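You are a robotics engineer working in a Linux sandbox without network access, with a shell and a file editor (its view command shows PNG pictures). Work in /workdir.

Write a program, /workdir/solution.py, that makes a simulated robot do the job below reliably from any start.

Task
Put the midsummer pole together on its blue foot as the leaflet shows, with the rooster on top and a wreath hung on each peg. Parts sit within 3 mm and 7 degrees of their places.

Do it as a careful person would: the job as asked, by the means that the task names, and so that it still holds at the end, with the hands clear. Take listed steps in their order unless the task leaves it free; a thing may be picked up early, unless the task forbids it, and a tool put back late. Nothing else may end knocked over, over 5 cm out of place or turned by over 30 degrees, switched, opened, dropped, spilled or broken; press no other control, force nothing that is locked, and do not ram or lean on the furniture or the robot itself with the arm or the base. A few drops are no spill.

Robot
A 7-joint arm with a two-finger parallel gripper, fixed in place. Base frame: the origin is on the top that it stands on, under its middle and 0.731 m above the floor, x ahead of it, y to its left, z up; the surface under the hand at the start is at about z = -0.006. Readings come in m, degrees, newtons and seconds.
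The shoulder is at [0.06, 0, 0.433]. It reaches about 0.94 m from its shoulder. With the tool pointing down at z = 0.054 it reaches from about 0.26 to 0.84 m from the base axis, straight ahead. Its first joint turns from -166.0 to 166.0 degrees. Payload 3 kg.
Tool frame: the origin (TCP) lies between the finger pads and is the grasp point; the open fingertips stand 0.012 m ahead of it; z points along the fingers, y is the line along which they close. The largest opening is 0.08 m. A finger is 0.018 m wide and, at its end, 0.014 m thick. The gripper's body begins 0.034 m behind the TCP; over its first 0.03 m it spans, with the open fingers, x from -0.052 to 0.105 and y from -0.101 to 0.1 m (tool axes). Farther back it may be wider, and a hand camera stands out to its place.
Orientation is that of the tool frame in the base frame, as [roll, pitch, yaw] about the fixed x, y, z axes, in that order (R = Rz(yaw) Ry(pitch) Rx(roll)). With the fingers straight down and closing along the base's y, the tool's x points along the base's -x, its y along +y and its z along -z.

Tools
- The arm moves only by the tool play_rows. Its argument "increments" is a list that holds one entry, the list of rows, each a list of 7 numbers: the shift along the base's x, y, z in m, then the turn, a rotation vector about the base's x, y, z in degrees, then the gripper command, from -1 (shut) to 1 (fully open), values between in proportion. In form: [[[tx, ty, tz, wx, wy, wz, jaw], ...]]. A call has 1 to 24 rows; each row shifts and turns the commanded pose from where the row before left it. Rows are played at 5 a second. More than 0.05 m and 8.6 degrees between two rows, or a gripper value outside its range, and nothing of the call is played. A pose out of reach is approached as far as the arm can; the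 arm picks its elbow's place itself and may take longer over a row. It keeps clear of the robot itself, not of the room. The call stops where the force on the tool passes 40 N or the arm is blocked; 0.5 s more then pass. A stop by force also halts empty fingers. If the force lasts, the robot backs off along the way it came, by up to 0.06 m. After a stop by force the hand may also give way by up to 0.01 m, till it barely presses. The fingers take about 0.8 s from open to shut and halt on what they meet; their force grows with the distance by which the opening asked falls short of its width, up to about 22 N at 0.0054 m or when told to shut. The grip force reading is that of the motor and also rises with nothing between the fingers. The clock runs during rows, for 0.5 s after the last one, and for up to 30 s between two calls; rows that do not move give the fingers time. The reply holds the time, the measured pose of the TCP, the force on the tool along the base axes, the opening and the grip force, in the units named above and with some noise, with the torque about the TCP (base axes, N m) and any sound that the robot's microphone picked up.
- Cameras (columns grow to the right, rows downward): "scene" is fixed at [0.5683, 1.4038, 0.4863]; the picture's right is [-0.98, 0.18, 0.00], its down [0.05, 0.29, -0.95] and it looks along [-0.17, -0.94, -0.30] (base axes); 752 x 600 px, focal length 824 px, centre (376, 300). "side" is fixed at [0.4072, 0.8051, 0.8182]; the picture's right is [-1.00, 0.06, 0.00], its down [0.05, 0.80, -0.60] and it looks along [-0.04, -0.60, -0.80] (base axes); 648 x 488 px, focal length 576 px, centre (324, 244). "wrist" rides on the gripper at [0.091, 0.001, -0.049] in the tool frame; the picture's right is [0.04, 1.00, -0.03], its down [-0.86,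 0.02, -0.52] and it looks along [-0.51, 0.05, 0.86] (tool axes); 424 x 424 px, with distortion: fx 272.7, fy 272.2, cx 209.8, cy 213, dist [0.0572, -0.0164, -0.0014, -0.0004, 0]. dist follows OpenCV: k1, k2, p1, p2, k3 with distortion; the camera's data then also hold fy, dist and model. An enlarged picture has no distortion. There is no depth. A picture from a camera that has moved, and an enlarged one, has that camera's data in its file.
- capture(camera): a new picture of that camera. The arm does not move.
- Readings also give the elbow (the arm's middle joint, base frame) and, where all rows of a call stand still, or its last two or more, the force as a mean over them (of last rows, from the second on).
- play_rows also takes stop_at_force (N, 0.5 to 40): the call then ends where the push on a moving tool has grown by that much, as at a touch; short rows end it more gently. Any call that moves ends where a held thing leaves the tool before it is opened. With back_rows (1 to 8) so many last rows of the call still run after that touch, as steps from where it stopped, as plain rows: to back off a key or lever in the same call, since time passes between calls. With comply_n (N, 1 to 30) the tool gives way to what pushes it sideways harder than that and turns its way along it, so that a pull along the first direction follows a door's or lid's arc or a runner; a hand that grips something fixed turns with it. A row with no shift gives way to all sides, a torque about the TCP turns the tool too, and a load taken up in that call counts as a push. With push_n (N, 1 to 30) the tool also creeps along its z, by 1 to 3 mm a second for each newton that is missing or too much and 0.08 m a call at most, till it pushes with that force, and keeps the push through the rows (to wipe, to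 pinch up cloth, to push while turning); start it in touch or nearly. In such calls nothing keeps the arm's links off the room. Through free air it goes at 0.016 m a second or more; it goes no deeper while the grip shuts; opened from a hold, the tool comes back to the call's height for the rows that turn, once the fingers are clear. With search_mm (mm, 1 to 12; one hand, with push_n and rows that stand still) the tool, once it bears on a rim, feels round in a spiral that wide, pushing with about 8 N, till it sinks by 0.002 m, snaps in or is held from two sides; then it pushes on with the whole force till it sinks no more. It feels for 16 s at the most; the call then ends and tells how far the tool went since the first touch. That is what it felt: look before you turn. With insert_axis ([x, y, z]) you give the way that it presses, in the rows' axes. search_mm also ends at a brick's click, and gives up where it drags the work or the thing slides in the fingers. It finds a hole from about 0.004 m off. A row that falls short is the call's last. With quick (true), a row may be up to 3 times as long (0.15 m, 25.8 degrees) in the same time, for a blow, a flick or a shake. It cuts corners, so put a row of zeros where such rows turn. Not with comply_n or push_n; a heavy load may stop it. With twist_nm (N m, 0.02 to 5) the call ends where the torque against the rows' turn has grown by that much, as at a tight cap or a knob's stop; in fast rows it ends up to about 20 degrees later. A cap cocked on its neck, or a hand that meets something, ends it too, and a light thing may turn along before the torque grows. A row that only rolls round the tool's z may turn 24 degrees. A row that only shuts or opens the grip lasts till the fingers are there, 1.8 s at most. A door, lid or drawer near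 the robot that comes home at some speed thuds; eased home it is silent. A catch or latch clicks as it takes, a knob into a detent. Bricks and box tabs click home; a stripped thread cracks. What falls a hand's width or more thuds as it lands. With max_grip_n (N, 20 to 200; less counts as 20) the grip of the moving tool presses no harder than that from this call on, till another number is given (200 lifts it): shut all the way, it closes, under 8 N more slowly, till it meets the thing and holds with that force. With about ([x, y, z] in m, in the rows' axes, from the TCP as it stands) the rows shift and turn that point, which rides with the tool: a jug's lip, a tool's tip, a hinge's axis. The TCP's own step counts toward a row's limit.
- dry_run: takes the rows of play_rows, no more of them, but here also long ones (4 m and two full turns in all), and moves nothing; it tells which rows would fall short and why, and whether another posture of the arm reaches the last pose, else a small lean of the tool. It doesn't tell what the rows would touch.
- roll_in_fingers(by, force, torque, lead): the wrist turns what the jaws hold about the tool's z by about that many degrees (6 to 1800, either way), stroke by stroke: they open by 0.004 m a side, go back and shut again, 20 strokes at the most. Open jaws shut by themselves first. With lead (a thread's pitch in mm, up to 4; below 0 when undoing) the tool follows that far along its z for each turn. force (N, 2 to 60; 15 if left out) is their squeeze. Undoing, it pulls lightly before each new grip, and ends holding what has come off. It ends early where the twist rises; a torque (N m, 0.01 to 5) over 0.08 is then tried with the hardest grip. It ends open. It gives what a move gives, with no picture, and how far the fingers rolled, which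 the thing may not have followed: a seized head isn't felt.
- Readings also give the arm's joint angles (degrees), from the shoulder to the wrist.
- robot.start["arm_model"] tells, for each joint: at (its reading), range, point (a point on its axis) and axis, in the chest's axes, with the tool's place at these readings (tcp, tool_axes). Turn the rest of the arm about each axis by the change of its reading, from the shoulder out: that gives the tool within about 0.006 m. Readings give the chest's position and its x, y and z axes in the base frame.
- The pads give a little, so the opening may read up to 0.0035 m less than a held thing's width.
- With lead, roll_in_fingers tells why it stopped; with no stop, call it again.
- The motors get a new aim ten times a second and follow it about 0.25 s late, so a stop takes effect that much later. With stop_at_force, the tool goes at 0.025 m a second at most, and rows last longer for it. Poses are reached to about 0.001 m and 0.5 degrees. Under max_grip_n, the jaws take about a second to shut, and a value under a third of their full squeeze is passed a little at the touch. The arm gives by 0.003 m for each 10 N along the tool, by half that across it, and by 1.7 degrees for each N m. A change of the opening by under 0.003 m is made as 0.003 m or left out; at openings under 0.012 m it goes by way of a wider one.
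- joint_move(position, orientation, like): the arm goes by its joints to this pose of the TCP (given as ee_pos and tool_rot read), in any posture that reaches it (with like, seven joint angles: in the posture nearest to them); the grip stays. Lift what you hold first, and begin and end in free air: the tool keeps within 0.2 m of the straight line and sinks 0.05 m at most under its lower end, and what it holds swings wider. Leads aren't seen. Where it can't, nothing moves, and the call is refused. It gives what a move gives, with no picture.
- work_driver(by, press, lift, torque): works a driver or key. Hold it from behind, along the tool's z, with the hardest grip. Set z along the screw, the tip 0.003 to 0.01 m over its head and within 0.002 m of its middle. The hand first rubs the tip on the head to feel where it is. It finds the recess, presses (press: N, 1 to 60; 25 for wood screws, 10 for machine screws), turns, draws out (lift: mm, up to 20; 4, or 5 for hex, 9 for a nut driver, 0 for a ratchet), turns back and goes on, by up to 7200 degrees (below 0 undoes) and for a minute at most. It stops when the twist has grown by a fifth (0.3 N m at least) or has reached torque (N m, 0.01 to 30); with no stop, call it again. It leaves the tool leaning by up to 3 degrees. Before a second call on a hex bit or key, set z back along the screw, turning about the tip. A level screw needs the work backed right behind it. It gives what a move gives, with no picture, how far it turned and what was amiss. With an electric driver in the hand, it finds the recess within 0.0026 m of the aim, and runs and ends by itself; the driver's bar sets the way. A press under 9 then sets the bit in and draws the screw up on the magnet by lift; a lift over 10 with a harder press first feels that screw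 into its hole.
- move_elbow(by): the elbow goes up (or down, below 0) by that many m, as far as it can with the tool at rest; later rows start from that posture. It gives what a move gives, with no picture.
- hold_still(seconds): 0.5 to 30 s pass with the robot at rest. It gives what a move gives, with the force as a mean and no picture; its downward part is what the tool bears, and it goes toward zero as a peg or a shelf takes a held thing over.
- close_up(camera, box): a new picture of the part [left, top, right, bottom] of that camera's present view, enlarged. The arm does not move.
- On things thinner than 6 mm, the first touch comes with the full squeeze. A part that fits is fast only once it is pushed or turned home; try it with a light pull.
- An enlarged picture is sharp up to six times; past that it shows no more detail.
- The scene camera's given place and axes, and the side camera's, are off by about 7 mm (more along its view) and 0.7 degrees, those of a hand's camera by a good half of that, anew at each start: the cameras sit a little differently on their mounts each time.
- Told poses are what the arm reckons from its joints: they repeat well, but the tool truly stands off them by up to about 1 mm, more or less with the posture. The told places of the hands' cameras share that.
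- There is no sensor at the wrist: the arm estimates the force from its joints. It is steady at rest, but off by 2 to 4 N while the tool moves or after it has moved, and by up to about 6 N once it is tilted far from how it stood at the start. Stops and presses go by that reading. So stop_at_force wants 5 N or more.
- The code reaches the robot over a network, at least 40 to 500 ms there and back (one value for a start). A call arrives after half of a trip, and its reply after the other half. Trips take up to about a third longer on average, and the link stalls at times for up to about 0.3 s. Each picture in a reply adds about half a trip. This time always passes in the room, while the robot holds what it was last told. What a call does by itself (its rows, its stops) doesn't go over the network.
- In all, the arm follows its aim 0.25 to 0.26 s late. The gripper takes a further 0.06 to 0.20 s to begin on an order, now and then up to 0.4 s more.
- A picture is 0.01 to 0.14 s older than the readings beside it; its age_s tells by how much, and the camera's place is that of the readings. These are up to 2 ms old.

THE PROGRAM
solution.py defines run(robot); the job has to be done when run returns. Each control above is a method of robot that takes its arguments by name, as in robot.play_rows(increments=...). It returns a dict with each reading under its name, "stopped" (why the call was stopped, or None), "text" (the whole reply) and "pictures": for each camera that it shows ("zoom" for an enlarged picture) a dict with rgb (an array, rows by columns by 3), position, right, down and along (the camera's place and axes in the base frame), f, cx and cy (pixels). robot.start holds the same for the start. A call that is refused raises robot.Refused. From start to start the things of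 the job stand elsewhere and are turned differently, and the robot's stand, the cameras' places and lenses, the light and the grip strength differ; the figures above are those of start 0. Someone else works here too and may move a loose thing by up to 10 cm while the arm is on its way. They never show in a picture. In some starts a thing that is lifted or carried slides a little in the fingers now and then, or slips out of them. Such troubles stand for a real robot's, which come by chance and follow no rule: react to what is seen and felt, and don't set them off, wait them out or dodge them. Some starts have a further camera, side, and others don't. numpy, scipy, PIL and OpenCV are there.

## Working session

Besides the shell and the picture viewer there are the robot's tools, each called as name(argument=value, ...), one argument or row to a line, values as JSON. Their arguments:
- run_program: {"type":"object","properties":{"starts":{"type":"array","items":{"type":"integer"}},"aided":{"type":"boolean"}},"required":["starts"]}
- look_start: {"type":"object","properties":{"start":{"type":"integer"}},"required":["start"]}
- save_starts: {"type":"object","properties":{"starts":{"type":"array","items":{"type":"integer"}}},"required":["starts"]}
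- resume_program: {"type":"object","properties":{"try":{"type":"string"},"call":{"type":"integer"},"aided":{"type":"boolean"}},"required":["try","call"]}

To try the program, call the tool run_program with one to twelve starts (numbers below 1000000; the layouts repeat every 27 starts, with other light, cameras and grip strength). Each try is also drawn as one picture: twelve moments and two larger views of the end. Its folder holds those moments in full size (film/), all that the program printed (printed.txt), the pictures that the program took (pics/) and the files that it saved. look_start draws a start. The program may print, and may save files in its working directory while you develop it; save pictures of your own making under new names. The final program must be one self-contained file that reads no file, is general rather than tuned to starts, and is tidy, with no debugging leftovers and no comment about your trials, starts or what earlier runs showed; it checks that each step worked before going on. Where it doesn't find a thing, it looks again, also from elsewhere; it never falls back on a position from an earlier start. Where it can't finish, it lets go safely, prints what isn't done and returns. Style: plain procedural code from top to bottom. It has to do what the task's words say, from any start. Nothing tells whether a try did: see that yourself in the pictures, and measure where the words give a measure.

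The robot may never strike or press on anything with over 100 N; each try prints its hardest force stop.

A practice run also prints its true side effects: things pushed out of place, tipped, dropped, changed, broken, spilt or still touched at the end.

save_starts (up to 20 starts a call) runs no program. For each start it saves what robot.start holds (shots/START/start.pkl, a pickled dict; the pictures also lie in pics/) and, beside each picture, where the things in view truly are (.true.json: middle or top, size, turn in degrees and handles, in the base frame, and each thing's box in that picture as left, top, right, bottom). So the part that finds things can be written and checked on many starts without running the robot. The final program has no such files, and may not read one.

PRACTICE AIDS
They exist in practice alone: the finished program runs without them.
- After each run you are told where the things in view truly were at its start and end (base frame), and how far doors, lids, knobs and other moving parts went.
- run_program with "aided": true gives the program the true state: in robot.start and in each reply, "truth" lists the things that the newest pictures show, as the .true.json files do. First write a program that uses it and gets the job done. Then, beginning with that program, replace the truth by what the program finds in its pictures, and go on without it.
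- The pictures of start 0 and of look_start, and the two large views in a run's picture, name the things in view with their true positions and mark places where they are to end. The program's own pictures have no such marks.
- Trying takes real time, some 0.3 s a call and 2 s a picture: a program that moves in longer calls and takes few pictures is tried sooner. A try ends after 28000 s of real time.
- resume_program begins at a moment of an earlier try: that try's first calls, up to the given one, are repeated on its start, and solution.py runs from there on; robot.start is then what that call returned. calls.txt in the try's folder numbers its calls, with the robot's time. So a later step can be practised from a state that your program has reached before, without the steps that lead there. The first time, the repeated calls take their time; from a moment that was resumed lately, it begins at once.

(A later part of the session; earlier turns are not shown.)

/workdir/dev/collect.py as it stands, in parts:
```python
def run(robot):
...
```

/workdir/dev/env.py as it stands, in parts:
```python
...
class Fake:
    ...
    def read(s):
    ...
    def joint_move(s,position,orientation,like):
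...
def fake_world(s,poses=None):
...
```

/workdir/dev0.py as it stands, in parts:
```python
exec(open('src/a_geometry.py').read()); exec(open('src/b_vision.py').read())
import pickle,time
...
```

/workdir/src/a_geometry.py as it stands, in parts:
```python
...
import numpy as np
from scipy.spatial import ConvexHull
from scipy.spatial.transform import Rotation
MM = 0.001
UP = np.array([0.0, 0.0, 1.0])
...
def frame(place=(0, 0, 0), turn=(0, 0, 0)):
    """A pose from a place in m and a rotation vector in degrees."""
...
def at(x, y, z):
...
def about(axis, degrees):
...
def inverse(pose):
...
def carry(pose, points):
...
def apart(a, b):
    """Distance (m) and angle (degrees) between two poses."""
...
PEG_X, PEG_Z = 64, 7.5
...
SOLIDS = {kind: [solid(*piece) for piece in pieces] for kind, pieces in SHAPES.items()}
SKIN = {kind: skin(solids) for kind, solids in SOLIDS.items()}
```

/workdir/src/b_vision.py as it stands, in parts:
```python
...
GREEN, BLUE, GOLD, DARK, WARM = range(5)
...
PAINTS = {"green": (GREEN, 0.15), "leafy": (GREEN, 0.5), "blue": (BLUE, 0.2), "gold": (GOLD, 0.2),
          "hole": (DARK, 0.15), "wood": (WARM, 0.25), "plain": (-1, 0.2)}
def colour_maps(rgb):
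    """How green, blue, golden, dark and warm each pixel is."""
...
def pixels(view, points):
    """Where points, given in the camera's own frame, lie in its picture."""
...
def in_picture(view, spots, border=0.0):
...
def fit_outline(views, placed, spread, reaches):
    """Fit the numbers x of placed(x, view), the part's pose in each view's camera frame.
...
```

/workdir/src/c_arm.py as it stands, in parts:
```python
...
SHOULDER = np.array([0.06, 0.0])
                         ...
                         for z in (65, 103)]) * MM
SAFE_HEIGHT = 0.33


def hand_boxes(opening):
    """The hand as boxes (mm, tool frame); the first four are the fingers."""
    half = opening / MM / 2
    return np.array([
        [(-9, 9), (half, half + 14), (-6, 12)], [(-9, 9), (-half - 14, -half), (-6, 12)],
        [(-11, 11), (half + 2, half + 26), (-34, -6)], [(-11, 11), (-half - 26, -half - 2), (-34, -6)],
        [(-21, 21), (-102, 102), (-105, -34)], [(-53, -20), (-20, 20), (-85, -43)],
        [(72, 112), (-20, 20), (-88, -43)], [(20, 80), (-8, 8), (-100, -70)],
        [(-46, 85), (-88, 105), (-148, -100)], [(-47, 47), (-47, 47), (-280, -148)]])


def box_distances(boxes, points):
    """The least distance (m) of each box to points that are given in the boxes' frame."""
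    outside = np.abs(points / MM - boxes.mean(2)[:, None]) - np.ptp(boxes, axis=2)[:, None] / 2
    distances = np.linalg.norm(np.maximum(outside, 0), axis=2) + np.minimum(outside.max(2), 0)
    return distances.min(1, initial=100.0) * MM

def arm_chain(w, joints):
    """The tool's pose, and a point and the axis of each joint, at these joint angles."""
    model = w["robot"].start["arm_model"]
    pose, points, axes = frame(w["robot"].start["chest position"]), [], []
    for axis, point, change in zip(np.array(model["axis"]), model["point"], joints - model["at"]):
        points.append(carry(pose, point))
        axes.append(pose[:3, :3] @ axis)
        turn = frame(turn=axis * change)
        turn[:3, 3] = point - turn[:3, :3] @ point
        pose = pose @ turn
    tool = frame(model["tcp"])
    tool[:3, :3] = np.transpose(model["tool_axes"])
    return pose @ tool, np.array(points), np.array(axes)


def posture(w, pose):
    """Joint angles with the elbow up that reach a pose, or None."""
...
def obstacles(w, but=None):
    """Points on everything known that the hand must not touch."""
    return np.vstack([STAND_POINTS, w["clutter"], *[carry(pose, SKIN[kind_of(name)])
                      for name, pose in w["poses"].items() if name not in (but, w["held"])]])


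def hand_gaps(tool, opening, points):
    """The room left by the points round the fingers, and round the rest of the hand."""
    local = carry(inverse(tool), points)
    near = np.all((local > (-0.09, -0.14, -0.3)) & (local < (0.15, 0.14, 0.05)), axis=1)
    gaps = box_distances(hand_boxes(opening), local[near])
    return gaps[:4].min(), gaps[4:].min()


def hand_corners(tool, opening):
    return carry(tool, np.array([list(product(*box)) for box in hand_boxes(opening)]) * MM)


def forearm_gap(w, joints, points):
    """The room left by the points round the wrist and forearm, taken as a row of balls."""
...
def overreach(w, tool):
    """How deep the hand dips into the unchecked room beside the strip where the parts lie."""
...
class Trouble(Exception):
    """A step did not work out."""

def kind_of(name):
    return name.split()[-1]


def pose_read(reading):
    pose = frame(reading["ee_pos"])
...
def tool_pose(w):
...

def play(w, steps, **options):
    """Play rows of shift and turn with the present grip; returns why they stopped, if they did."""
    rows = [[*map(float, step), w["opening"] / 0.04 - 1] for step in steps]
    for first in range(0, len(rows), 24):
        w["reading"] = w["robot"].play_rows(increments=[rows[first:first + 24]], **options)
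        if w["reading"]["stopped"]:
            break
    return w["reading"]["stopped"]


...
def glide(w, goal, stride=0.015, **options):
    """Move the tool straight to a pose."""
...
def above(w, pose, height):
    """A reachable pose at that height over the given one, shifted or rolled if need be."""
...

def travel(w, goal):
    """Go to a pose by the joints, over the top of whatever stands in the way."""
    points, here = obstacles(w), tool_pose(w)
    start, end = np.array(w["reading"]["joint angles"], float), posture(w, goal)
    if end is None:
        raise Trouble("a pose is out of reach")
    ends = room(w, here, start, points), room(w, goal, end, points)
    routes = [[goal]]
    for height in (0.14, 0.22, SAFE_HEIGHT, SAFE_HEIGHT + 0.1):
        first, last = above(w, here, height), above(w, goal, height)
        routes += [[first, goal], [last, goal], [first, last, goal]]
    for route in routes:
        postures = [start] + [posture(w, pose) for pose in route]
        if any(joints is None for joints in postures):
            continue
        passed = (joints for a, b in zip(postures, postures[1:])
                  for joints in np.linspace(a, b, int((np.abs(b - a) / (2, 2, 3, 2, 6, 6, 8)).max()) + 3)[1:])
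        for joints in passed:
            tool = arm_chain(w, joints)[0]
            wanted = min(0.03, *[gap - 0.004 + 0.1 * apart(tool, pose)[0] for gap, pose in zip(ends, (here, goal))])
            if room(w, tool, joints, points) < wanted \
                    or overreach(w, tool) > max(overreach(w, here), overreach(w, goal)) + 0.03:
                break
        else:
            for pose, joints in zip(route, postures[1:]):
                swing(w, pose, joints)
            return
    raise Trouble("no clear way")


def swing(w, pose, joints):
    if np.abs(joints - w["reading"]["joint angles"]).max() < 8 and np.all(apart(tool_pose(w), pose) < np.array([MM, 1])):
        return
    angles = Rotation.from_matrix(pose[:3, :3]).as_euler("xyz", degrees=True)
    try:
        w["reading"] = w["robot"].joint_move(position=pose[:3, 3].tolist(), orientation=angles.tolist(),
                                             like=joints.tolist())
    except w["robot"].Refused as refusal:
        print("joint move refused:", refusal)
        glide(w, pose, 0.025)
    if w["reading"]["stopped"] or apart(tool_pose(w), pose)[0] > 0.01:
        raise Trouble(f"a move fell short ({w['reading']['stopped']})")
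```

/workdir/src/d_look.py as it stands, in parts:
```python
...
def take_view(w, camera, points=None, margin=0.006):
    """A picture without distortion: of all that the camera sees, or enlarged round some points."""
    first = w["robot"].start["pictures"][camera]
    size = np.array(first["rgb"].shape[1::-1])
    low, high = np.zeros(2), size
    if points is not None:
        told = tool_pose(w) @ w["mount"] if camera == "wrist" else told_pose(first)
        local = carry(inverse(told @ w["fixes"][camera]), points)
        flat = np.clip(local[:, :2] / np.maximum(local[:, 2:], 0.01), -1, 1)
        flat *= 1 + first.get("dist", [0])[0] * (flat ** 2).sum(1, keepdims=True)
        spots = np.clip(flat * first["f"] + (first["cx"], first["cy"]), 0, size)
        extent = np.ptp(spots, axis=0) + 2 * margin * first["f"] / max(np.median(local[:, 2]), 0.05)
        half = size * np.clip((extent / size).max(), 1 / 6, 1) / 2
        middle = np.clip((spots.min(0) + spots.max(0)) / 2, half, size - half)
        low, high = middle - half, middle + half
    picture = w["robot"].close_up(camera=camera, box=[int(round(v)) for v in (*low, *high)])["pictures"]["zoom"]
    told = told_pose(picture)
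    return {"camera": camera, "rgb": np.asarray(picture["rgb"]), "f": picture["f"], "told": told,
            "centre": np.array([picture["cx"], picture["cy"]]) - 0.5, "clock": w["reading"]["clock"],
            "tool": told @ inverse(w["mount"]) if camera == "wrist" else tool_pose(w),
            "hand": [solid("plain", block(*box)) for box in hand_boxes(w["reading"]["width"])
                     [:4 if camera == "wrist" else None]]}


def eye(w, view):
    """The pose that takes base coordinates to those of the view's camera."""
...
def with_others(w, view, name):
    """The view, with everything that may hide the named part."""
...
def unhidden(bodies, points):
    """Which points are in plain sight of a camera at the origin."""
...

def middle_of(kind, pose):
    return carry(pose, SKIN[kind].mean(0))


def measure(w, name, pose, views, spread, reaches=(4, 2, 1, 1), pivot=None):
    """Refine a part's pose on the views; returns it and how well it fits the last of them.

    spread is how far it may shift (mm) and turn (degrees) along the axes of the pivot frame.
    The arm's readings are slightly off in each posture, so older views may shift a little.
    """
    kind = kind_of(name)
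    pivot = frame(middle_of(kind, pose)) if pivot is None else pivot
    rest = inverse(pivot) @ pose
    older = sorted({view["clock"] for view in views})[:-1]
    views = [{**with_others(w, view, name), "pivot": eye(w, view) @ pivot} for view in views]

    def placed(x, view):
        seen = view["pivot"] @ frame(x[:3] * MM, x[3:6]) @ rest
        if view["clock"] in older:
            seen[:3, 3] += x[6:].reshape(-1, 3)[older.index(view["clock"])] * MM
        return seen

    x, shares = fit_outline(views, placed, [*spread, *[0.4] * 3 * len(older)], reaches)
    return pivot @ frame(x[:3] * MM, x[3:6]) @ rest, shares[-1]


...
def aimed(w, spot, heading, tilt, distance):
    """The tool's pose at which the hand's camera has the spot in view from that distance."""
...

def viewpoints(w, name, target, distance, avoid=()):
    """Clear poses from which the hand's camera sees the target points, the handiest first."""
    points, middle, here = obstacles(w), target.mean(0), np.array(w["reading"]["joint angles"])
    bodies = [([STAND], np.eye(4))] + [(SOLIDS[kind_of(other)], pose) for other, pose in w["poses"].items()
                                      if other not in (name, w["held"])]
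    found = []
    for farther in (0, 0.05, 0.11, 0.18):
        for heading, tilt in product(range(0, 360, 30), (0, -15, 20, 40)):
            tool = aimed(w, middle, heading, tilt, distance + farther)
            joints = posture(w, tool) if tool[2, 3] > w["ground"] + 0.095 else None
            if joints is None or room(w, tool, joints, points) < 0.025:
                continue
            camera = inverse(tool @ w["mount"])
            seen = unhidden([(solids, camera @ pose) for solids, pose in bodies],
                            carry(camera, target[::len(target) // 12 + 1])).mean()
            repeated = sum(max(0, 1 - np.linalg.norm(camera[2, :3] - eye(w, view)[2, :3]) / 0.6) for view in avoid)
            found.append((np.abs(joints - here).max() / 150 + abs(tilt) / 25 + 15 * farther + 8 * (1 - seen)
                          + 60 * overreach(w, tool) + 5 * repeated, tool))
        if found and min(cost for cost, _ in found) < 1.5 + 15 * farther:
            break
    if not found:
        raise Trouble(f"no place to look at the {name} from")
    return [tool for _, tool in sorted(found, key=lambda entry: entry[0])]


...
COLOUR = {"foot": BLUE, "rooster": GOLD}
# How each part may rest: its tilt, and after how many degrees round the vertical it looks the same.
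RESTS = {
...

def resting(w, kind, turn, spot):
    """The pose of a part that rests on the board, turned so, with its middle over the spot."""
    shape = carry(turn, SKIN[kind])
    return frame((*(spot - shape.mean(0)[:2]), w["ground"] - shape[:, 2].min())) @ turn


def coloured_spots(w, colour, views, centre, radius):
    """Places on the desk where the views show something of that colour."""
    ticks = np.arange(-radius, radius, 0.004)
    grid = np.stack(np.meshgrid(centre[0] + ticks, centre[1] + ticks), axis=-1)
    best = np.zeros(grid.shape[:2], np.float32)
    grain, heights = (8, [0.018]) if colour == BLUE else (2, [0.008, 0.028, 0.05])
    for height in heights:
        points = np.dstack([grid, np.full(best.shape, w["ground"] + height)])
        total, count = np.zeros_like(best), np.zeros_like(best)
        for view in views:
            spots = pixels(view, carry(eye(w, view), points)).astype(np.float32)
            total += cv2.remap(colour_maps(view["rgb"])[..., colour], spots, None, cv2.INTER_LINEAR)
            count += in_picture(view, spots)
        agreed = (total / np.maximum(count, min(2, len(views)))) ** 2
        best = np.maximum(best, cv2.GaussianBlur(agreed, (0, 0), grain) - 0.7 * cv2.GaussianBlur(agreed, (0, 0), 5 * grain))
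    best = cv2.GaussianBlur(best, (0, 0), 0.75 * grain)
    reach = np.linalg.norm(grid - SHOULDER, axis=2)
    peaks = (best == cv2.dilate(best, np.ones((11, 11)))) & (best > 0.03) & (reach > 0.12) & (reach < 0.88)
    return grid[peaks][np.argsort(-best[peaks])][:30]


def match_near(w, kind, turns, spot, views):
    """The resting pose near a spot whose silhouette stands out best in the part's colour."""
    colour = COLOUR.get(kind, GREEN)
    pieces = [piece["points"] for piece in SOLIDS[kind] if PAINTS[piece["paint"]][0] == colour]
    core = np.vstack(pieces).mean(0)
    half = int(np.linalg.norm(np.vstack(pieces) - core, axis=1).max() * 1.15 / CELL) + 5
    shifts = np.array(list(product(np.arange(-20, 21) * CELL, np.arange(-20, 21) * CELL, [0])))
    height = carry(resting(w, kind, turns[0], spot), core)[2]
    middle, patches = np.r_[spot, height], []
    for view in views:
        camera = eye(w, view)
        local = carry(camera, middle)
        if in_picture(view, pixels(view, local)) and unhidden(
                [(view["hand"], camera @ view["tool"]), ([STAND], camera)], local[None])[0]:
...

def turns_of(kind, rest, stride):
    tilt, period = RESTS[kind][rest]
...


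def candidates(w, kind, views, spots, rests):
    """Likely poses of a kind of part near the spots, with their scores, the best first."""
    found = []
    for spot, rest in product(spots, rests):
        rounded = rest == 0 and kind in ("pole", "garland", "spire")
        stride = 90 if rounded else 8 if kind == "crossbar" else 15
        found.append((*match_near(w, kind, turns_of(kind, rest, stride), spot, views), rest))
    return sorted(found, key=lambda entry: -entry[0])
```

```bash
cd /workdir && python3 - <<'E'
p='src/a_geometry.py'; s=open(p).read()
s+='''BOARD_HALF, BOARD_THICKNESS = np.array([0.28, 0.11]), 0.006

# The leaflet's steps: what each part goes onto, where it ends on that, and how far it slides on.
SEATS = {
    "pole": ("foot", at(0, 0, 10), 30),
    "garland": ("pole", at(0, 0, 75), 88),
    "crossbar": ("pole", at(0, 0, 129), 34),
    "spire": ("crossbar", at(0, 0, 15), 19),
    "rooster": ("spire", at(0, 0, 50), 13),
    "first wreath": ("crossbar", at(-PEG_X, -19, PEG_Z - 15.7), 0),
    "second wreath": ("crossbar", at(PEG_X, -19, PEG_Z - 15.7), 0),
}
QUARTERS = [about("z", angle) for angle in range(0, 360, 90)]
# The turns that leave each part as it is.
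ALIKE = {"foot": QUARTERS, "pole": QUARTERS, "garland": QUARTERS, "spire": QUARTERS,
         "crossbar": [np.eye(4)], "rooster": [np.eye(4)],
         "wreath": [about("x", flip) @ about("z", angle) for flip in (0, 180) for angle in range(0, 360, 15)]}
# How each part may rest, upright first: its tilt, and the turn about the vertical that repeats it.
RESTS = {
    "foot": [(np.eye(4), 90)],
    "pole": [(np.eye(4), 90), (about("y", 90), 360)],
    "garland": [(np.eye(4), 90)],
    "crossbar": [(np.eye(4), 360), (about("x", -90), 180)],
    "spire": [(np.eye(4), 90), (about("y", 90), 360)],
    "rooster": [(np.eye(4), 360), (about("x", 90), 360), (about("x", -90), 360)],
    "wreath": [(about("x", 90), 180), (np.eye(4), 1)],
}


def kind_of(name):
    return name.split()[-1]


def skin_of(name, pose):
    return carry(pose, SKIN[kind_of(name)])


def middle_of(name, pose):
    return skin_of(name, pose).mean(0)
'''
open(p,'w').write(s)
p='src/c_arm.py'; s=open(p).read()
s=s.replace('''def kind_of(name):
    return name.split()[-1]


''','')
s=s.replace('''def play(w, steps, **options):''','''def note(w, reading):
    """Keep the newest readings, and notice when the held part is gone."""
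    w["reading"] = reading
    if w["held"] and reading["width"] < 0.5 * w["held width"]:
        name, w["held"] = w["held"], None
        del w["poses"][name]
        raise Trouble(f"the {name} slipped out of the fingers")


def play(w, steps, **options):''')
s=s.replace('''w["reading"] = w["robot"].play_rows(increments=[rows[first:first + 24]], **options)''','''note(w, w["robot"].play_rows(increments=[rows[first:first + 24]], **options))''')
s=s.replace('''        w["reading"] = w["robot"].joint_move(position=pose[:3, 3].tolist(), orientation=angles.tolist(),
                                             like=joints.tolist())
    except w["robot"].Refused as refusal:
        print("joint move refused:", refusal)
''','''        note(w, w["robot"].joint_move(position=pose[:3, 3].tolist(), orientation=angles.tolist(), like=joints.tolist()))
    except w["robot"].Refused:
''')
s=s.replace('''*[carry(pose, SKIN[kind_of(name)])
                      for name, pose in w["poses"].items() if name not in (but, w["held"])]])''','''*[
        skin_of(name, pose) for name, pose in w["poses"].items() if name not in (but, w["held"])]])''')
open(p,'w').write(s)
p='src/d_look.py'; s=open(p).read()
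a=s.index('# How each part may rest'); b=s.index('CELL =')
s=s[:a]+s[b:]
s=s.replace('''def middle_of(kind, pose):
    return carry(pose, SKIN[kind].mean(0))


''','')
s=s.replace('''returns it and how well it fits the last of them.''','''returns it and how well it fits each of them.''').replace('''@ rest, shares[-1]''','''@ rest, shares''')
s=s.replace('''def measure(w, name, pose, views, spread, reaches=(4, 2, 1, 1), pivot=None):''','''def measure(w, name, pose, views, spread, reaches=(4, 2, 1, 1)):''').replace('''along the axes of the pivot frame.''','''along the axes of the base.''').replace('''    kind = kind_of(name)
    pivot = frame(middle_of(kind, pose)) if pivot is None else pivot
''','''    pivot = frame(middle_of(name, pose))
''')
s=s.replace('''def viewpoints(w, name, target, distance, avoid=()):
    """Clear poses from which the hand's camera sees the target points, the handiest first."""''','''def go_and_face(w, name, target, distance, avoid=()):
    """Take the hand's camera to where it sees the target points, and not as in the given views."""''')
s=s.replace('''    if not found:
        raise Trouble(f"no place to look at the {name} from")
    return [tool for _, tool in sorted(found, key=lambda entry: entry[0])]
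''','''    for _, tool in sorted(found, key=lambda entry: entry[0])[:4]:
        if route_to(w, tool):
            return travel(w, tool)
    raise Trouble("there is no place to look from")
''')
open(p,'w').write(s)
p='src/c_arm.py'; s=open(p).read()
s=s.replace('''def travel(w, goal):
    """Go to a pose by the joints, over the top of whatever stands in the way."""''','''def route_to(w, goal):
    """Poses and postures that lead to a pose over whatever stands in the way; none if there is no way."""''')
s=s.replace('''        raise Trouble("a pose is out of reach")
''','''        return []
''').replace('''            for pose, joints in zip(route, postures[1:]):
                swing(w, pose, joints)
            return
    raise Trouble("no clear way")
''','''            return list(zip(route, postures[1:]))
    return []


def travel(w, goal):
    route = route_to(w, goal)
    if not route:
        raise Trouble("there is no clear way")
    for pose, joints in route:
        swing(w, pose, joints)
''')
open(p,'w').write(s)
E
cat > src/e_survey.py <<'E'


def look_down(w, spot, heading, tilt):
    """A wide picture of the desk round a spot; the heading counts from the arm's direction."""
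    azimuth = np.degrees(np.arctan2(*(spot - SHOULDER)[::-1]))
    travel(w, above(w, aimed(w, np.r_[spot, w["ground"] + 0.015], azimuth + heading, tilt, 0.35), 0.24))
    return take_view(w, "wrist")


def likely_feet(w, views):
    """Poses at which the views seem to show the foot, with their scores, the best first."""
    found = []
    for score, pose in candidates(w, "foot", views, coloured_spots(w, BLUE, views, SHOULDER, 0.85), [0])[:5]:
        pose, shares = measure(w, "foot", pose, views, (10, 10, 3, 0.1, 0.1, 8), (8, 5, 3, 3))
        found.append((score * shares.max(), pose))
    return sorted(found, key=lambda entry: -entry[0])


def find_foot(w):
    """Look with the hand's camera where the fixed one hints at the foot, then all round."""
    hints = [pose[:2, 3] for _, pose in likely_feet(w, [take_view(w, "scene")])[:2]]
    round_about = [SHOULDER + about("z", angle)[:2, 0] * 0.45 for angle in (0, 40, 80, -40, -80)]
    for spot in hints + round_about:
        w["strip"] = (spot, spot)
        try:
            found = likely_feet(w, [look_down(w, spot, 180, 5)])
        except Trouble:
            continue
        if found and found[0][0] > 0.35:
            w["poses"]["foot"] = found[0][1]
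            return
    raise Trouble("the foot was not found")


def calibrate(w, views):
    """Fit the foot's pose, and how the hand's camera truly sits, to views from several sides."""
    foot = w["poses"]["foot"]
    views = [{**with_others(w, view, "foot"), "number": number} for number, view in enumerate(views)]

    def placed(x, view):
        slack = frame(x[10:].reshape(-1, 3)[view["number"]] * MM)
        return inverse(view["told"] @ frame(x[4:7] * MM, x[7:10])) @ slack @ foot @ frame(x[:3] * MM, UP * x[3])

    spread = [10, 10, 10, 5, 3, 3, 5, 0.5, 0.5, 0.5] + [0.2] * 3 * len(views)
    x, shares = fit_outline(views, placed, spread, (20, 12, 8, 4, 2, 1, 1))
    if len(views) < 3 or shares.min() < 0.45:
        raise Trouble("the pictures of the foot disagree")
    w["fixes"]["wrist"] = frame(x[4:7] * MM, x[7:10])
    w["poses"]["foot"] = foot @ frame(x[:3] * MM, UP * x[3])
    w["ground"] = w["poses"]["foot"][2, 3]


def align_scene(w):
    """Correct the fixed camera's pose by where it sees the foot."""
    foot = w["poses"]["foot"]
    view = with_others(w, take_view(w, "scene", skin_of("foot", foot), 0.04), "foot")
    x, shares = fit_outline([view], lambda x, view: inverse(frame(x[:3] * MM, x[3:])) @ eye(w, view) @ foot,
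                            (7, 7, 12, 0.7, 0.7, 0.7), (35, 25, 15, 8, 4, 2, 1.5, 1.5))
    if shares[0] > 0.4:
        w["fixes"]["scene"] = w["fixes"]["scene"] @ frame(x[:3] * MM, x[3:])
        w["cameras"] = ["scene", "wrist"]


def desk_map(w, views, height):
    """The desk round the foot as if seen from straight above, and the place of each pixel."""
    ticks = np.arange(-230, 231) * 0.002
    places = np.dstack(np.meshgrid(ticks, ticks, height)) + w["poses"]["foot"][:3, 3]
    layers, count = [], 0
    for view in views:
        local = carry(eye(w, view), places)
        spots = pixels(view, local).astype(np.float32)
        seen = in_picture(view, spots)
        seen[seen] = unhidden([(view["hand"], eye(w, view) @ view["tool"])], local[seen])
        layers.append(np.where(seen[..., None], cv2.remap(view["rgb"], spots, None, cv2.INTER_LINEAR), 255))
        count = count + seen
    picture = np.take_along_axis(np.sort(layers, axis=0), count[None, ..., None] // 2, axis=0)[0]
    picture[count == 0] = np.median(picture[count > 0], axis=0)
    return picture.astype(np.float32), places


def find_board(w, views):
    """The rectangle round the foot that stands out most from the desk."""
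    picture = cv2.resize(desk_map(w, views, 0)[0], (231, 231), interpolation=cv2.INTER_AREA)
    sizes = [tuple(int(half / 0.004) * 2 + 1 + grown for half in BOARD_HALF) for grown in (-6, 0, 6)]
    best = 0
    for angle in range(180):
        turned = cv2.warpAffine(picture, cv2.getRotationMatrix2D((115, 115), angle, 1), (231, 231))
        sums = [cv2.boxFilter(turned, -1, size, normalize=False)[85:146, 65:166] for size in sizes]
        inside, outside = np.diff(sums, axis=0) / np.diff(np.prod(sizes, axis=1))[:, None, None, None]
        contrast = np.linalg.norm(inside - outside, axis=2)
        if contrast.max() > best:
            best, (row, column) = contrast.max(), np.unravel_index(contrast.argmax(), contrast.shape)
            w["board"] = frame(w["poses"]["foot"][:3, 3]) @ about("z", angle) @ at(4 * (column - 50), 4 * (row - 30), 0)
    w["strip"] = carry(w["board"], [(-0.27, 0, 0), (0.27, 0, 0)])[:, :2]


def inside_board(w, points):
    """How far points lie inside the board's edge."""
    return (BOARD_HALF - np.abs(carry(inverse(w["board"]), points)[..., :2])).min(-1)


def find_clutter(w, views):
    """Mark the low fittings of the board, and the tray beside it, as things to keep off."""
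    picture, places = desk_map(w, views, 0.014)
    sharp = np.linalg.norm(cv2.morphologyEx(picture, cv2.MORPH_GRADIENT, np.ones((3, 3))), axis=2) > 75
    spots = places[sharp & (inside_board(w, places) > 0.015)]
    parts = cKDTree(np.vstack([skin_of(name, pose)[:, :2] for name, pose in w["poses"].items()]))
    spots = spots[parts.query(spots[:, :2])[0] > 0.012]
    w["fittings"] = np.vstack([spots + UP * rise for rise in (-0.006, 0.006)])
    picture, places = desk_map(w, views, 0.04)
    blue = cv2.morphologyEx(colour_maps(picture)[..., BLUE], cv2.MORPH_OPEN, np.ones((9, 9))) > 0.7
    w["clutter"] = places[::4, ::4][(blue & (inside_board(w, places) < -0.015))[::4, ::4]]


def recognise(w, views):
    """Find in wide views the parts that are not yet on the foot; tells whether all are there."""
    loose = [name for name in ("crossbar", "pole", "spire", "first wreath", "second wreath", "garland", "rooster")
             if name not in w["mounted"]]
    w["poses"] = {name: w["poses"][name] for name in w["mounted"]}
    spots = {colour: coloured_spots(w, colour, views, w["board"][:2, 3], 0.48) for colour in (GREEN, GOLD)}
    for least, upright in ((0.55, True), (0.3, True), (0.3, False), (0.18, False)):
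        for name in [name for name in loose if name not in w["poses"]]:
            kind = kind_of(name)
            taken = cKDTree(np.vstack([skin_of(other, pose) for other, pose in w["poses"].items()]))
            free = [spot for spot in spots[COLOUR.get(kind, GREEN)] if inside_board(w, np.r_[spot, 0]) > -0.2
                    and taken.query(np.r_[spot, w["ground"] + 0.01])[0] > 0.012][:12]
            for score, pose in candidates(w, kind, views, free, range(1 if upright else len(RESTS[kind])))[:3]:
                if score > least and np.mean(taken.query(skin_of(name, pose))[0] < 0.003) < 0.1:
                    w["poses"][name] = pose
                    break
    return all(name in w["poses"] for name in loose)


def follow_foot(w, views):
    """If the foot has been moved, move with it all that stands on it."""
    old = w["poses"]["foot"]
    for score, pose in likely_feet(w, views)[:1]:
        new = min((pose @ turn for turn in QUARTERS), key=lambda pose: apart(pose, old)[1])
        if score > 0.2 and np.any(apart(new, old) > np.array([0.004, 3])):
            for name in w["mounted"]:
                w["poses"][name] = new @ inverse(old) @ w["poses"][name]


def take_stock(w, views=()):
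    """Look over the board for the loose parts, and round about it if one is missing."""
    views = list(views)
    for stations in ([(-190, 0), (190, 0)], [(0, 0), (-260, 100), (-260, -100), (260, -100), (260, 100)]):
        for x, y in stations:
            taken = []
            for _ in range(3 if y == 0 else 2):
                try:
                    go_and_face(w, None, carry(w["board"], [(x * MM, y * MM, 0.02)]), 0.33, taken)
                except Trouble:
                    break
                taken.append(take_view(w, "wrist"))
            views += taken
        follow_foot(w, views)
        find_board(w, views)
        if recognise(w, views):
            break
    find_clutter(w, views)


def get_bearings(w):
    """Find the foot, the board and the parts, and correct the poses of the cameras."""
    w["poses"] = {}
    glide(w, above(w, tool_pose(w), SAFE_HEIGHT), 0.03)
    find_foot(w)
    foot, wide, close = w["poses"]["foot"], [], []
    for heading, tilt in ((90, 25), (180, 40), (180, 5), (270, 25), (355, 5)):
        try:
            wide.append(look_down(w, foot[:2, 3], heading, tilt))
        except Trouble:
            continue
        close.append(take_view(w, "wrist", skin_of("foot", foot), 0.022))
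    calibrate(w, close)
    find_board(w, wide)
    take_stock(w, wide)
    points, near = skin_of("foot", w["poses"]["foot"]), []
    for _ in range(4):
        go_and_face(w, "foot", points, 0.17, near)
        near.append(take_view(w, "wrist", points))
    calibrate(w, close + near)
    glide(w, above(w, tool_pose(w), 0.2), 0.03)
    align_scene(w)
E
python3 - <<'E'
p='/workdir/src/d_look.py'; s=open(p).read()
a=s.index('def turns_of')
s=s[:a]+'''def candidates(w, kind, views, spots, rests):
    """Likely poses of a kind of part near the spots, with their scores, the best first."""
    found = []
    for spot, rest in product(spots, rests):
        tilt, period = RESTS[kind][rest]
        stride = 90 if rest == 0 and kind in ("pole", "garland", "spire") else 10 if kind == "crossbar" else 15
        turns = [about("z", angle) @ tilt for angle in range(0, 180 if kind == "crossbar" else period, stride)]
        score, pose = match_near(w, kind, turns, spot, views)
        if score > 0.15:
            turns = [about("z", angle) @ frame(-pose[:3, 3]) @ pose for angle in (-8, -4, 0, 4, 8)]
            found.append(match_near(w, kind, turns, carry(pose, coloured_core(kind)[1])[:2], views))
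    return sorted(found, key=lambda entry: -entry[0])
'''
s=s.replace('''def match_near(''','''def coloured_core(kind):
    """The pieces of a part that have its telling colour, and their middle."""
    pieces = [piece["points"] for piece in SOLIDS[kind] if PAINTS[piece["paint"]][0] == COLOUR.get(kind, GREEN)]
    return pieces, np.vstack(pieces).mean(0)


def match_near(''').replace('''    colour = COLOUR.get(kind, GREEN)
    pieces = [piece["points"] for piece in SOLIDS[kind] if PAINTS[piece["paint"]][0] == colour]
    core = np.vstack(pieces).mean(0)
''','''    colour, (pieces, core) = COLOUR.get(kind, GREEN), coloured_core(kind)
''').replace('''    height = carry(resting(w, kind, turns[0], spot), core)[2]
''','''    height = w["ground"] + carry(turns[0], core)[2] - skin_of(kind, turns[0])[:, 2].min()
''')
a=s.index('def resting'); b=s.index('def coloured_spots')
s=s[:a]+s[b:]
open(p,'w').write(s)
p='/workdir/src/a_geometry.py'; s=open(p).read()
s=s.replace('import ConvexHull','import ConvexHull, cKDTree')
open(p,'w').write(s)
E
cat > src/f_plan.py <<'E'


# ---------------------------------------------------------------- choosing grips

# Where a part may be gripped: a frame whose y is the line of closing, the width (mm), a reluctance.
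GRIPS = {
    "pole": [(at(0, 0, 143), 8.5, 0)] + [(about("z", angle) @ at(0, 0, 112), 12, 3) for angle in (0, 30, 60)],
    "garland": [(about("z", angle) @ at(0, 0, 4.5), 56, 0) for angle in (0, 30, 60)],
    "crossbar": [(at(0, 0, 10), 18, 0)] + [(at(x, 0, 7.5) @ about("x", 90), 15, 4) for x in (-22, 22)],
    "spire": [(about("z", angle) @ at(0, 0, 36), 12, 0) for angle in (0, 30, 60)] + [(at(0, 0, 14), 18, 0)],
    "rooster": [(at(0, 0, 24), 12, 0), (at(0, 0, 8) @ about("z", 90), 12, 4)],
    "wreath": [(at(22.2, 0, 0) @ about("x", 90), 9, 0), (at(22.2, 0, 0) @ about("z", 90), 9, 2), (np.eye(4), 53, 2)],
}
# Where on the pads the part may lie, and a reluctance.
BITES = [(at(0, 0, 4), 0), (at(0, 0, 8.5), 1), (at(-6, 0, 9.5), 2)]
SPARE_OPENING = 0.014
RELEASE_OPENING = 0.007


def holds_of(kind):
    """The poses of the tool, in a part's frame, at which only the pads touch it."""
    holds = []
    for (place, width, reluctance), (bite, extra), angle, flip in product(GRIPS[kind], BITES, range(0, 360, 15), (0, 180)):
        hold = place @ about("y", angle) @ about("z", flip) @ inverse(bite)
        fingers, body = hand_gaps(hold, width * MM, SKIN[kind])
        if fingers > -1.2 * MM and body > 4 * MM:
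            holds.append((hold, width * MM, reluctance + extra))
    return holds


HOLDS = {kind: holds_of(kind) for kind in GRIPS}


def seat_of(w, name):
    """The frame of the place where a part belongs."""
    parent, place, _ = SEATS[name]
    return w["poses"][parent] @ place


def way_in(name):
    """The part's poses, in the frame of its seat, from just clear of it to where it is let go."""
    depth = SEATS[name][2]
    stages = [(0, 0, depth + 5), (0, 0, depth / 2), (0, 0, 0)] if depth else [(0, -23, 7), (0, 0, 7), (0, 0, 1.5)]
    return [at(*stage) @ RESTS[kind_of(name)][0][0] for stage in stages]


def strain(w, stages, points):
    """How awkward it is for the hand to pass through these poses and openings; infinite if it can't."""
    cost = 0
    for tool, opening in stages:
        fingers, body = hand_gaps(tool, opening, points)
        if fingers < 0.8 * MM or body < 3 * MM:
            return np.inf
        cost = max(cost, 4 * (1 - fingers / 0.004), 5 * (1 - body / 0.012))
    postures = [posture(w, tool) for tool, _ in (stages[0], stages[-2], stages[-1])]
    if any(joints is None for joints in postures) or np.ptp(postures, axis=0).max() > 45:
        return np.inf
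    gap = min(forearm_gap(w, joints, points) for joints in postures)
    return np.inf if gap < 0.004 else cost + max(0, 5 * (1 - gap / 0.02)) + 30 * overreach(w, stages[0][0])


def lean_cost(tool):
    return 5 * (1 + tool[2, 2])


def cheapest(options, full_cost):
    """The best of (rough cost, tool) options; the full cost only ever adds to the rough one."""
    best = (np.inf, None)
    for rough, tool in options:
        if rough >= best[0]:
            break
        best = min(best, (rough + full_cost(tool), tool), key=lambda entry: entry[0])
    return best


def ways_to_take(w, name, hold, width):
    pose, options = w["poses"][name], []
    floor = skin_of(name, pose)[:, 2].min()
    for tool in pose @ np.array(ALIKE[kind_of(name)]) @ hold:
        if tool[2, 2] < -0.45 and abs(tool[2, 1]) < 0.3:
            lowest = hand_corners(tool, width)[..., 2].min(1) - floor
            if lowest[:4].min() > 0.4 * MM and lowest[4:].min() > 6 * MM:
                options.append((lean_cost(tool), tool))
    return sorted(options, key=lambda entry: entry[0])


def ways_to_put(w, name, hold):
    scene = np.array(w["robot"].start["pictures"]["scene"]["along"])
    tools = seat_of(w, name) @ way_in(name)[-1] @ np.array(ALIKE[kind_of(name)]) @ hold
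    options = [(lean_cost(tool) + 0.5 * abs(tool[:3, 0] @ scene), tool) for tool in tools if tool[2, 2] < 0.1]
    return sorted(options, key=lambda entry: entry[0])


def strain_of_taking(w, tool, width, points):
    opening = width + SPARE_OPENING
    crowded = min(hand_gaps(tool, opening, w["fittings"])) < 0.003
    return 8 * crowded + strain(w, [(frame(UP * rise) @ tool, opening) for rise in (0, 0.025, 0.05)], points)


def strain_of_putting(w, name, tool, width, points):
    seat, way = seat_of(w, name), way_in(name)
    if hand_corners(tool, width)[..., 2].min() < w["ground"] + 0.025:
        return np.inf
    leaving = [(tool @ at(0, 0, -back), width + RELEASE_OPENING) for back in (0, 20, 45)]
    coming = [(seat @ stage @ inverse(seat @ way[-1]) @ tool, width) for stage in way[:2]]
    return strain(w, [*leaving[:2], coming[1], coming[0], leaving[2]], points)


def plan_grip(w, name):
    """The handiest grip with which a part can be both taken and put on."""
    points, rough = obstacles(w, but=name), []
    for hold, width, reluctance in HOLDS[kind_of(name)]:
        taking = ways_to_take(w, name, hold, width)
        putting = ways_to_put(w, name, hold) if taking else []
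        if putting:
            rough.append((reluctance + taking[0][0] + putting[0][0], reluctance, width, taking, putting))
    best = {"cost": np.inf}
    for bound, reluctance, width, taking, putting in sorted(rough, key=lambda entry: entry[0]):
        if bound >= best["cost"]:
            break
        put_cost, put = cheapest(putting, lambda tool: strain_of_putting(w, name, tool, width, points))
        if reluctance + put_cost + taking[0][0] < best["cost"]:
            take_cost, take = cheapest(taking, lambda tool: strain_of_taking(w, tool, width, points))
            if reluctance + take_cost + put_cost < best["cost"]:
                best = {"cost": reluctance + take_cost + put_cost, "take": take, "put": put, "width": width}
    return best


def choose_facing(w):
    """Rehearse the job with the pegs toward each side of the foot, and settle on the handiest."""
    costs = []
    for turn in QUARTERS:
        trial = {**w, "poses": {**w["poses"], "foot": w["poses"]["foot"] @ turn}}
        costs.append(0)
        for name in SEATS:
            if name in w["poses"] and name not in ("pole", "garland"):
                costs[-1] += min(plan_grip(trial, name)["cost"], 50)
            trial["poses"][name] = seat_of(trial, name) @ way_in(name)[-1]
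    w["poses"]["foot"] = w["poses"]["foot"] @ QUARTERS[int(np.argmin(costs))]
    return costs
E
cat > dev/t10.py <<'E'
exec(open('dev/env.py').read())
def desc(T): 
    return 'h%d t%d'%((np.degrees(np.arctan2(T[0,1],-T[1,1]))-np.degrees(np.arctan2(T[1,3],T[0,3]-0.06)))%360, np.round(np.degrees(np.arctan2(T[2,0],-T[2,2]))))
for s in SS:
    w=fake_world(s); w['fittings']=np.zeros((0,3)); t=time.time()
    c=choose_facing(w); print(s,np.round(c),'%.0fs'%(time.time()-t),end=' ')
    for n in SEATS:
        p=plan_grip(w,n)
        print('|',n[:2],'%.1f'%p['cost'],(desc(p['take'])+'>'+desc(p['put']) if 'take' in p and p['cost']>1.5 else ''),end='')
        w['poses'][n]=seat_of(w,n)@way_in(n)[-1]
    print()
E
(echo "SS=range(0,27)"; cat dev/t10.py) | timeout 550 python3 -
```

```text
(no output)
```

```bash
cd /workdir && timeout 250 python3 -u - <<'E'
import time; t=time.time()
exec(open('dev/env.py').read())
print(time.time()-t,{k:len(v) for k,v in HOLDS.items()})
import cProfile,pstats
w=fake_world(0); w['fittings']=np.zeros((0,3))
def f():
  for n in SEATS:
    t=time.time(); p=plan_grip(w,n); print(n,p['cost'],time.time()-t)
    w['poses'][n]=seat_of(w,n)@way_in(n)[-1]
cProfile.run('f()','/tmp/p'); pstats.Stats('/tmp/p').sort_stats('cumtime').print_stats(14)
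E
```

```text
1.9329097270965576 {'pole': 296, 'garland': 432, 'crossbar': 153, 'spire': 414, 'rooster': 206, 'wreath': 254}
pole 0.1380375383624028 0.06068611145019531
garland 7.546964746047979 0.615877628326416
crossbar 2.5787940284513797 0.14229488372802734
spire 0.40715199877741415 0.23918366432189941
rooster inf 0.4801499843597412
first wreath 3.0998464776635175 9.573050022125244
second wreath 7.729898759524194 18.280409812927246
Mon Jan  4 01:23:21 2027    /tmp/p

         6403434 function calls (6402687 primitive calls) in 29.393 seconds

   Ordered by: cumulative time
   List reduced from 144 to 14 due to restriction <14>

   ncalls  tottime  percall  cumtime  percall filename:lineno(function)
        1    0.000    0.000   29.393   29.393 {built-in method builtins.exec}
        1    0.000    0.000   29.393   29.393 <string>:1(<module>)
        1    0.004    0.004   29.393   29.393 <stdin>:6(f)
        7    0.004    0.001   29.388    4.198 /workdir/src/f_plan.py:109(plan_grip)
      451    0.024    0.000   28.858    0.064 /workdir/src/f_plan.py:66(cheapest)
     6884    0.016    0.000   27.878    0.004 /workdir/src/f_plan.py:121(<lambda>)
     6884    0.130    0.000   27.862    0.004 /workdir/src/f_plan.py:100(strain_of_putting)
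     6990    0.106    0.000   27.267    0.004 /workdir/src/f_plan.py:47(strain)
    10947    1.587    0.000   21.499    0.002 /workdir/src/c_arm.py:74(hand_gaps)
    10947    4.299    0.000   17.666    0.002 /workdir/src/c_arm.py:23(box_distances)
   202287   13.645    0.000   13.645    0.000 {method 'reduce' of 'numpy.ufunc' objects}
    22524    0.016    0.000    8.185    0.000 {method 'max' of 'numpy.ndarray' objects}
```

```bash
cd /workdir && python3 - <<'E'
p='src/c_arm.py'; s=open(p).read()
a=s.index('def hand_boxes'); b=s.index('def arm_chain')
s=s[:a]+'''def hand_boxes(opening):
    """The hand as boxes (mm, tool frame), the fingers first."""
    finger = FINGER + np.array([[0], [opening / MM / 2], [0]])
    return np.vstack([finger, np.sort(finger * [[1], [-1], [1]]), HAND])


def box_distances(boxes, points):
    """The least distance (m) of each box to points that are given in the boxes' frame."""
    boxes, points = boxes.astype(np.float32), np.ascontiguousarray(points.T / MM, np.float32)
    x, y, z = (np.maximum(boxes[:, axis, :1] - points[axis], points[axis] - boxes[:, axis, 1:]) for axis in range(3))
    outside = np.sqrt(np.maximum(x, 0) ** 2 + np.maximum(y, 0) ** 2 + np.maximum(z, 0) ** 2)
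    return (outside + np.minimum(np.maximum(np.maximum(x, y), z), 0)).min(1, initial=100.0) * MM


'''+s[b:]
s=s.replace('''SAFE_HEIGHT = 0.33
''','''SAFE_HEIGHT = 0.33
FINGER = np.array([[(-9, 9), (0, 14.5), (-6, 12)], [(-9, 9), (5, 20), (-14, -6)], [(-11, 11), (8, 26), (-34, -14)]])
HAND = np.array([[(-21, 21), (-102, 102), (-105, -34)], [(-53, -20), (-20, 20), (-85, -43)],
                 [(72, 112), (-20, 20), (-88, -43)], [(20, 80), (-8, 8), (-100, -70)],
                 [(-46, 85), (-88, 105), (-148, -100)], [(-47, 47), (-47, 47), (-280, -148)]])
FINGERS = 2 * len(FINGER)
''')
s=s.replace('''    local = carry(inverse(tool), points)
    near = np.all((local > (-0.09, -0.14, -0.3)) & (local < (0.15, 0.14, 0.05)), axis=1)
    gaps = box_distances(hand_boxes(opening), local[near])
    return gaps[:4].min(), gaps[4:].min()''','''    gaps = box_distances(hand_boxes(opening), carry(inverse(tool), points))
    return gaps[:FINGERS].min(), gaps[FINGERS:].min()''')
s=s.replace('''    return carry(tool, np.array([list(product(*box)) for box in hand_boxes(opening)]) * MM)''','''    return carry(tool, hand_boxes(opening)[:, range(3), list(product((0, 1), repeat=3))] * MM)''')
open(p,'w').write(s)
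p='src/d_look.py'; s=open(p).read()
s=s.replace('[:4 if camera','[:FINGERS if camera')
open(p,'w').write(s)
p='src/f_plan.py'; s=open(p).read()
s=s.replace('lowest[:4]','lowest[:FINGERS]').replace('lowest[4:]','lowest[FINGERS:]')
s=s.replace('''"rooster": [(at(0, 0, 24), 12, 0), (at''','''"rooster": [(at(0, 0, 24), 12, 0), (at(10, 0, 32), 12, 2), (at(-12, 0, 31), 12, 2),
                (at''')
s=s.replace('''SPARE_OPENING = 0.014
''','')
s=s.replace('''def strain_of_taking(w, tool, width, points):
    opening = width + SPARE_OPENING
''','''def opening_for(tool, width, points):
    """How wide to open for a grip: less so where a neighbour stands close."""
    return width + np.clip(hand_gaps(tool, width, points)[0], 0.006, 0.014)


def strain_of_taking(w, tool, width, points):
    opening = opening_for(tool, width, points)
''')
open(p,'w').write(s)
E
(echo "SS=range(0,27,2)"; cat dev/t10.py) | timeout 400 python3 -u - > /tmp/a.txt &
(echo "SS=range(1,27,2)"; cat /workdir/dev/t10.py) | timeout 400 python3 -u - > /tmp/b.txt; wait; cat /tmp/a.txt /tmp/b.txt
```

```text
0 [63. 14. 13. 14.] 70s | po 0.1 | ga 7.6 h294 t45>h146 t45| cr 2.6 h197 t0>h205 t0| sp 0.4 | ro 1.5 | fi 3.0 h191 t0>h213 t-60| se 5.7 h293 t-30>h295 t-30
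2 [16. 22. 65. 19.] 82s | po 0.2 | ga 10.1 h107 t45>h264 t45| cr 2.5 h353 t-15>h355 t-15| sp 0.0 | ro 3.1 h150 t15>h355 t15| fi 4.8 h157 t30>h353 t-60| se 5.8 h167 t0>h170 t0
4 [12. 14. 12. 14.] 44s | po 0.1 | ga 7.6 h103 t45>h191 t45| cr 0.9 | sp 0.1 | ro 2.3 h345 t0>h161 t0| fi 5.5 h0 t0>h160 t0| se 3.0 h182 t0>h166 t60
6 [ 70. 110. 110. 154.] 60s | po 0.3 | ga 7.6 h341 t45>h189 t45| cr 3.9 h346 t0>h99 t0| sp 0.4 | ro 5.8 h208 t30>h100 t30| fi 9.6 h112 t45>h198 t45| se inf 
8 [14. 17. 23. 17.] 53s | po 0.2 | ga 7.7 h331 t45>h172 t45| cr 0.4 | sp 1.4 | ro 2.9 h189 t15>h52 t15| fi 3.3 h194 t15>h245 t-30| se 6.2 h289 t-30>h318 t-30
1 [18. 21. 19. 24.] 68s | po 0.0 | ga 7.6 h85 t45>h105 t45| cr 6.7 h5 t-15>h135 t-15| sp 0.0 | ro 4.4 h136 t15>h135 t15| fi 4.8 h172 t15>h308 t60| se 2.5 h170 t0>h144 t60
3 [16. 18. 59. 18.] 39s | po 0.3 | ga 10.8 h142 t45>h219 t45| cr 4.1 h183 t15>h189 t15| sp 0.2 | ro 1.3 | fi 2.5 h358 t0>h5 t-60| se 8.0 h267 t30>h277 t30
5 [23. 20. 23. 62.] 57s | po 0.5 | ga 10.9 h234 t45>h206 t45| cr 5.6 h167 t30>h176 t30| sp 0.0 | ro 0.2 | fi 9.8 h351 t-15>h179 t0| se 4.2 h172 t15>h359 t-60
7 [19. 22. 18. 20.] 45s | po 0.5 | ga 7.7 h129 t45>h210 t45| cr 6.0 h198 t30>h150 t30| sp 0.0 | ro 3.1 h235 t30>h330 t30| fi 3.4 h356 t0>h334 t-30| se 5.2 h179 t0>h139 t0
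9 [18. 18. 20. 17.] 43s | po 0.3 | ga 7.6 h328 t45>h139 t45| cr 4.1 h170 t0>h168 t0| sp 0.4 | ro 3.6 h254 t15>h169 t15| fi 5.2 h195 t0>h168 t0| se 3.3 h197 t30>h172 t60
11 [64. 64. 61. 64.] 45s | po 0.6 | ga 12.0 h248 t45>h173 t45| cr inf | sp 0.1 | ro 0.3 | fi 3.2 h150 t15>h351 t-60| se 7.9 h258 t30>h257 t30
13 [65. 60. 66. 61.] 40s | po 0.6 | ga 8.4 h125 t45>h194 t45| cr inf | sp 0.4 | ro 0.4 | fi 2.5 h2 t0>h345 t-60| se 6.6 h258 t30>h246 t30
```

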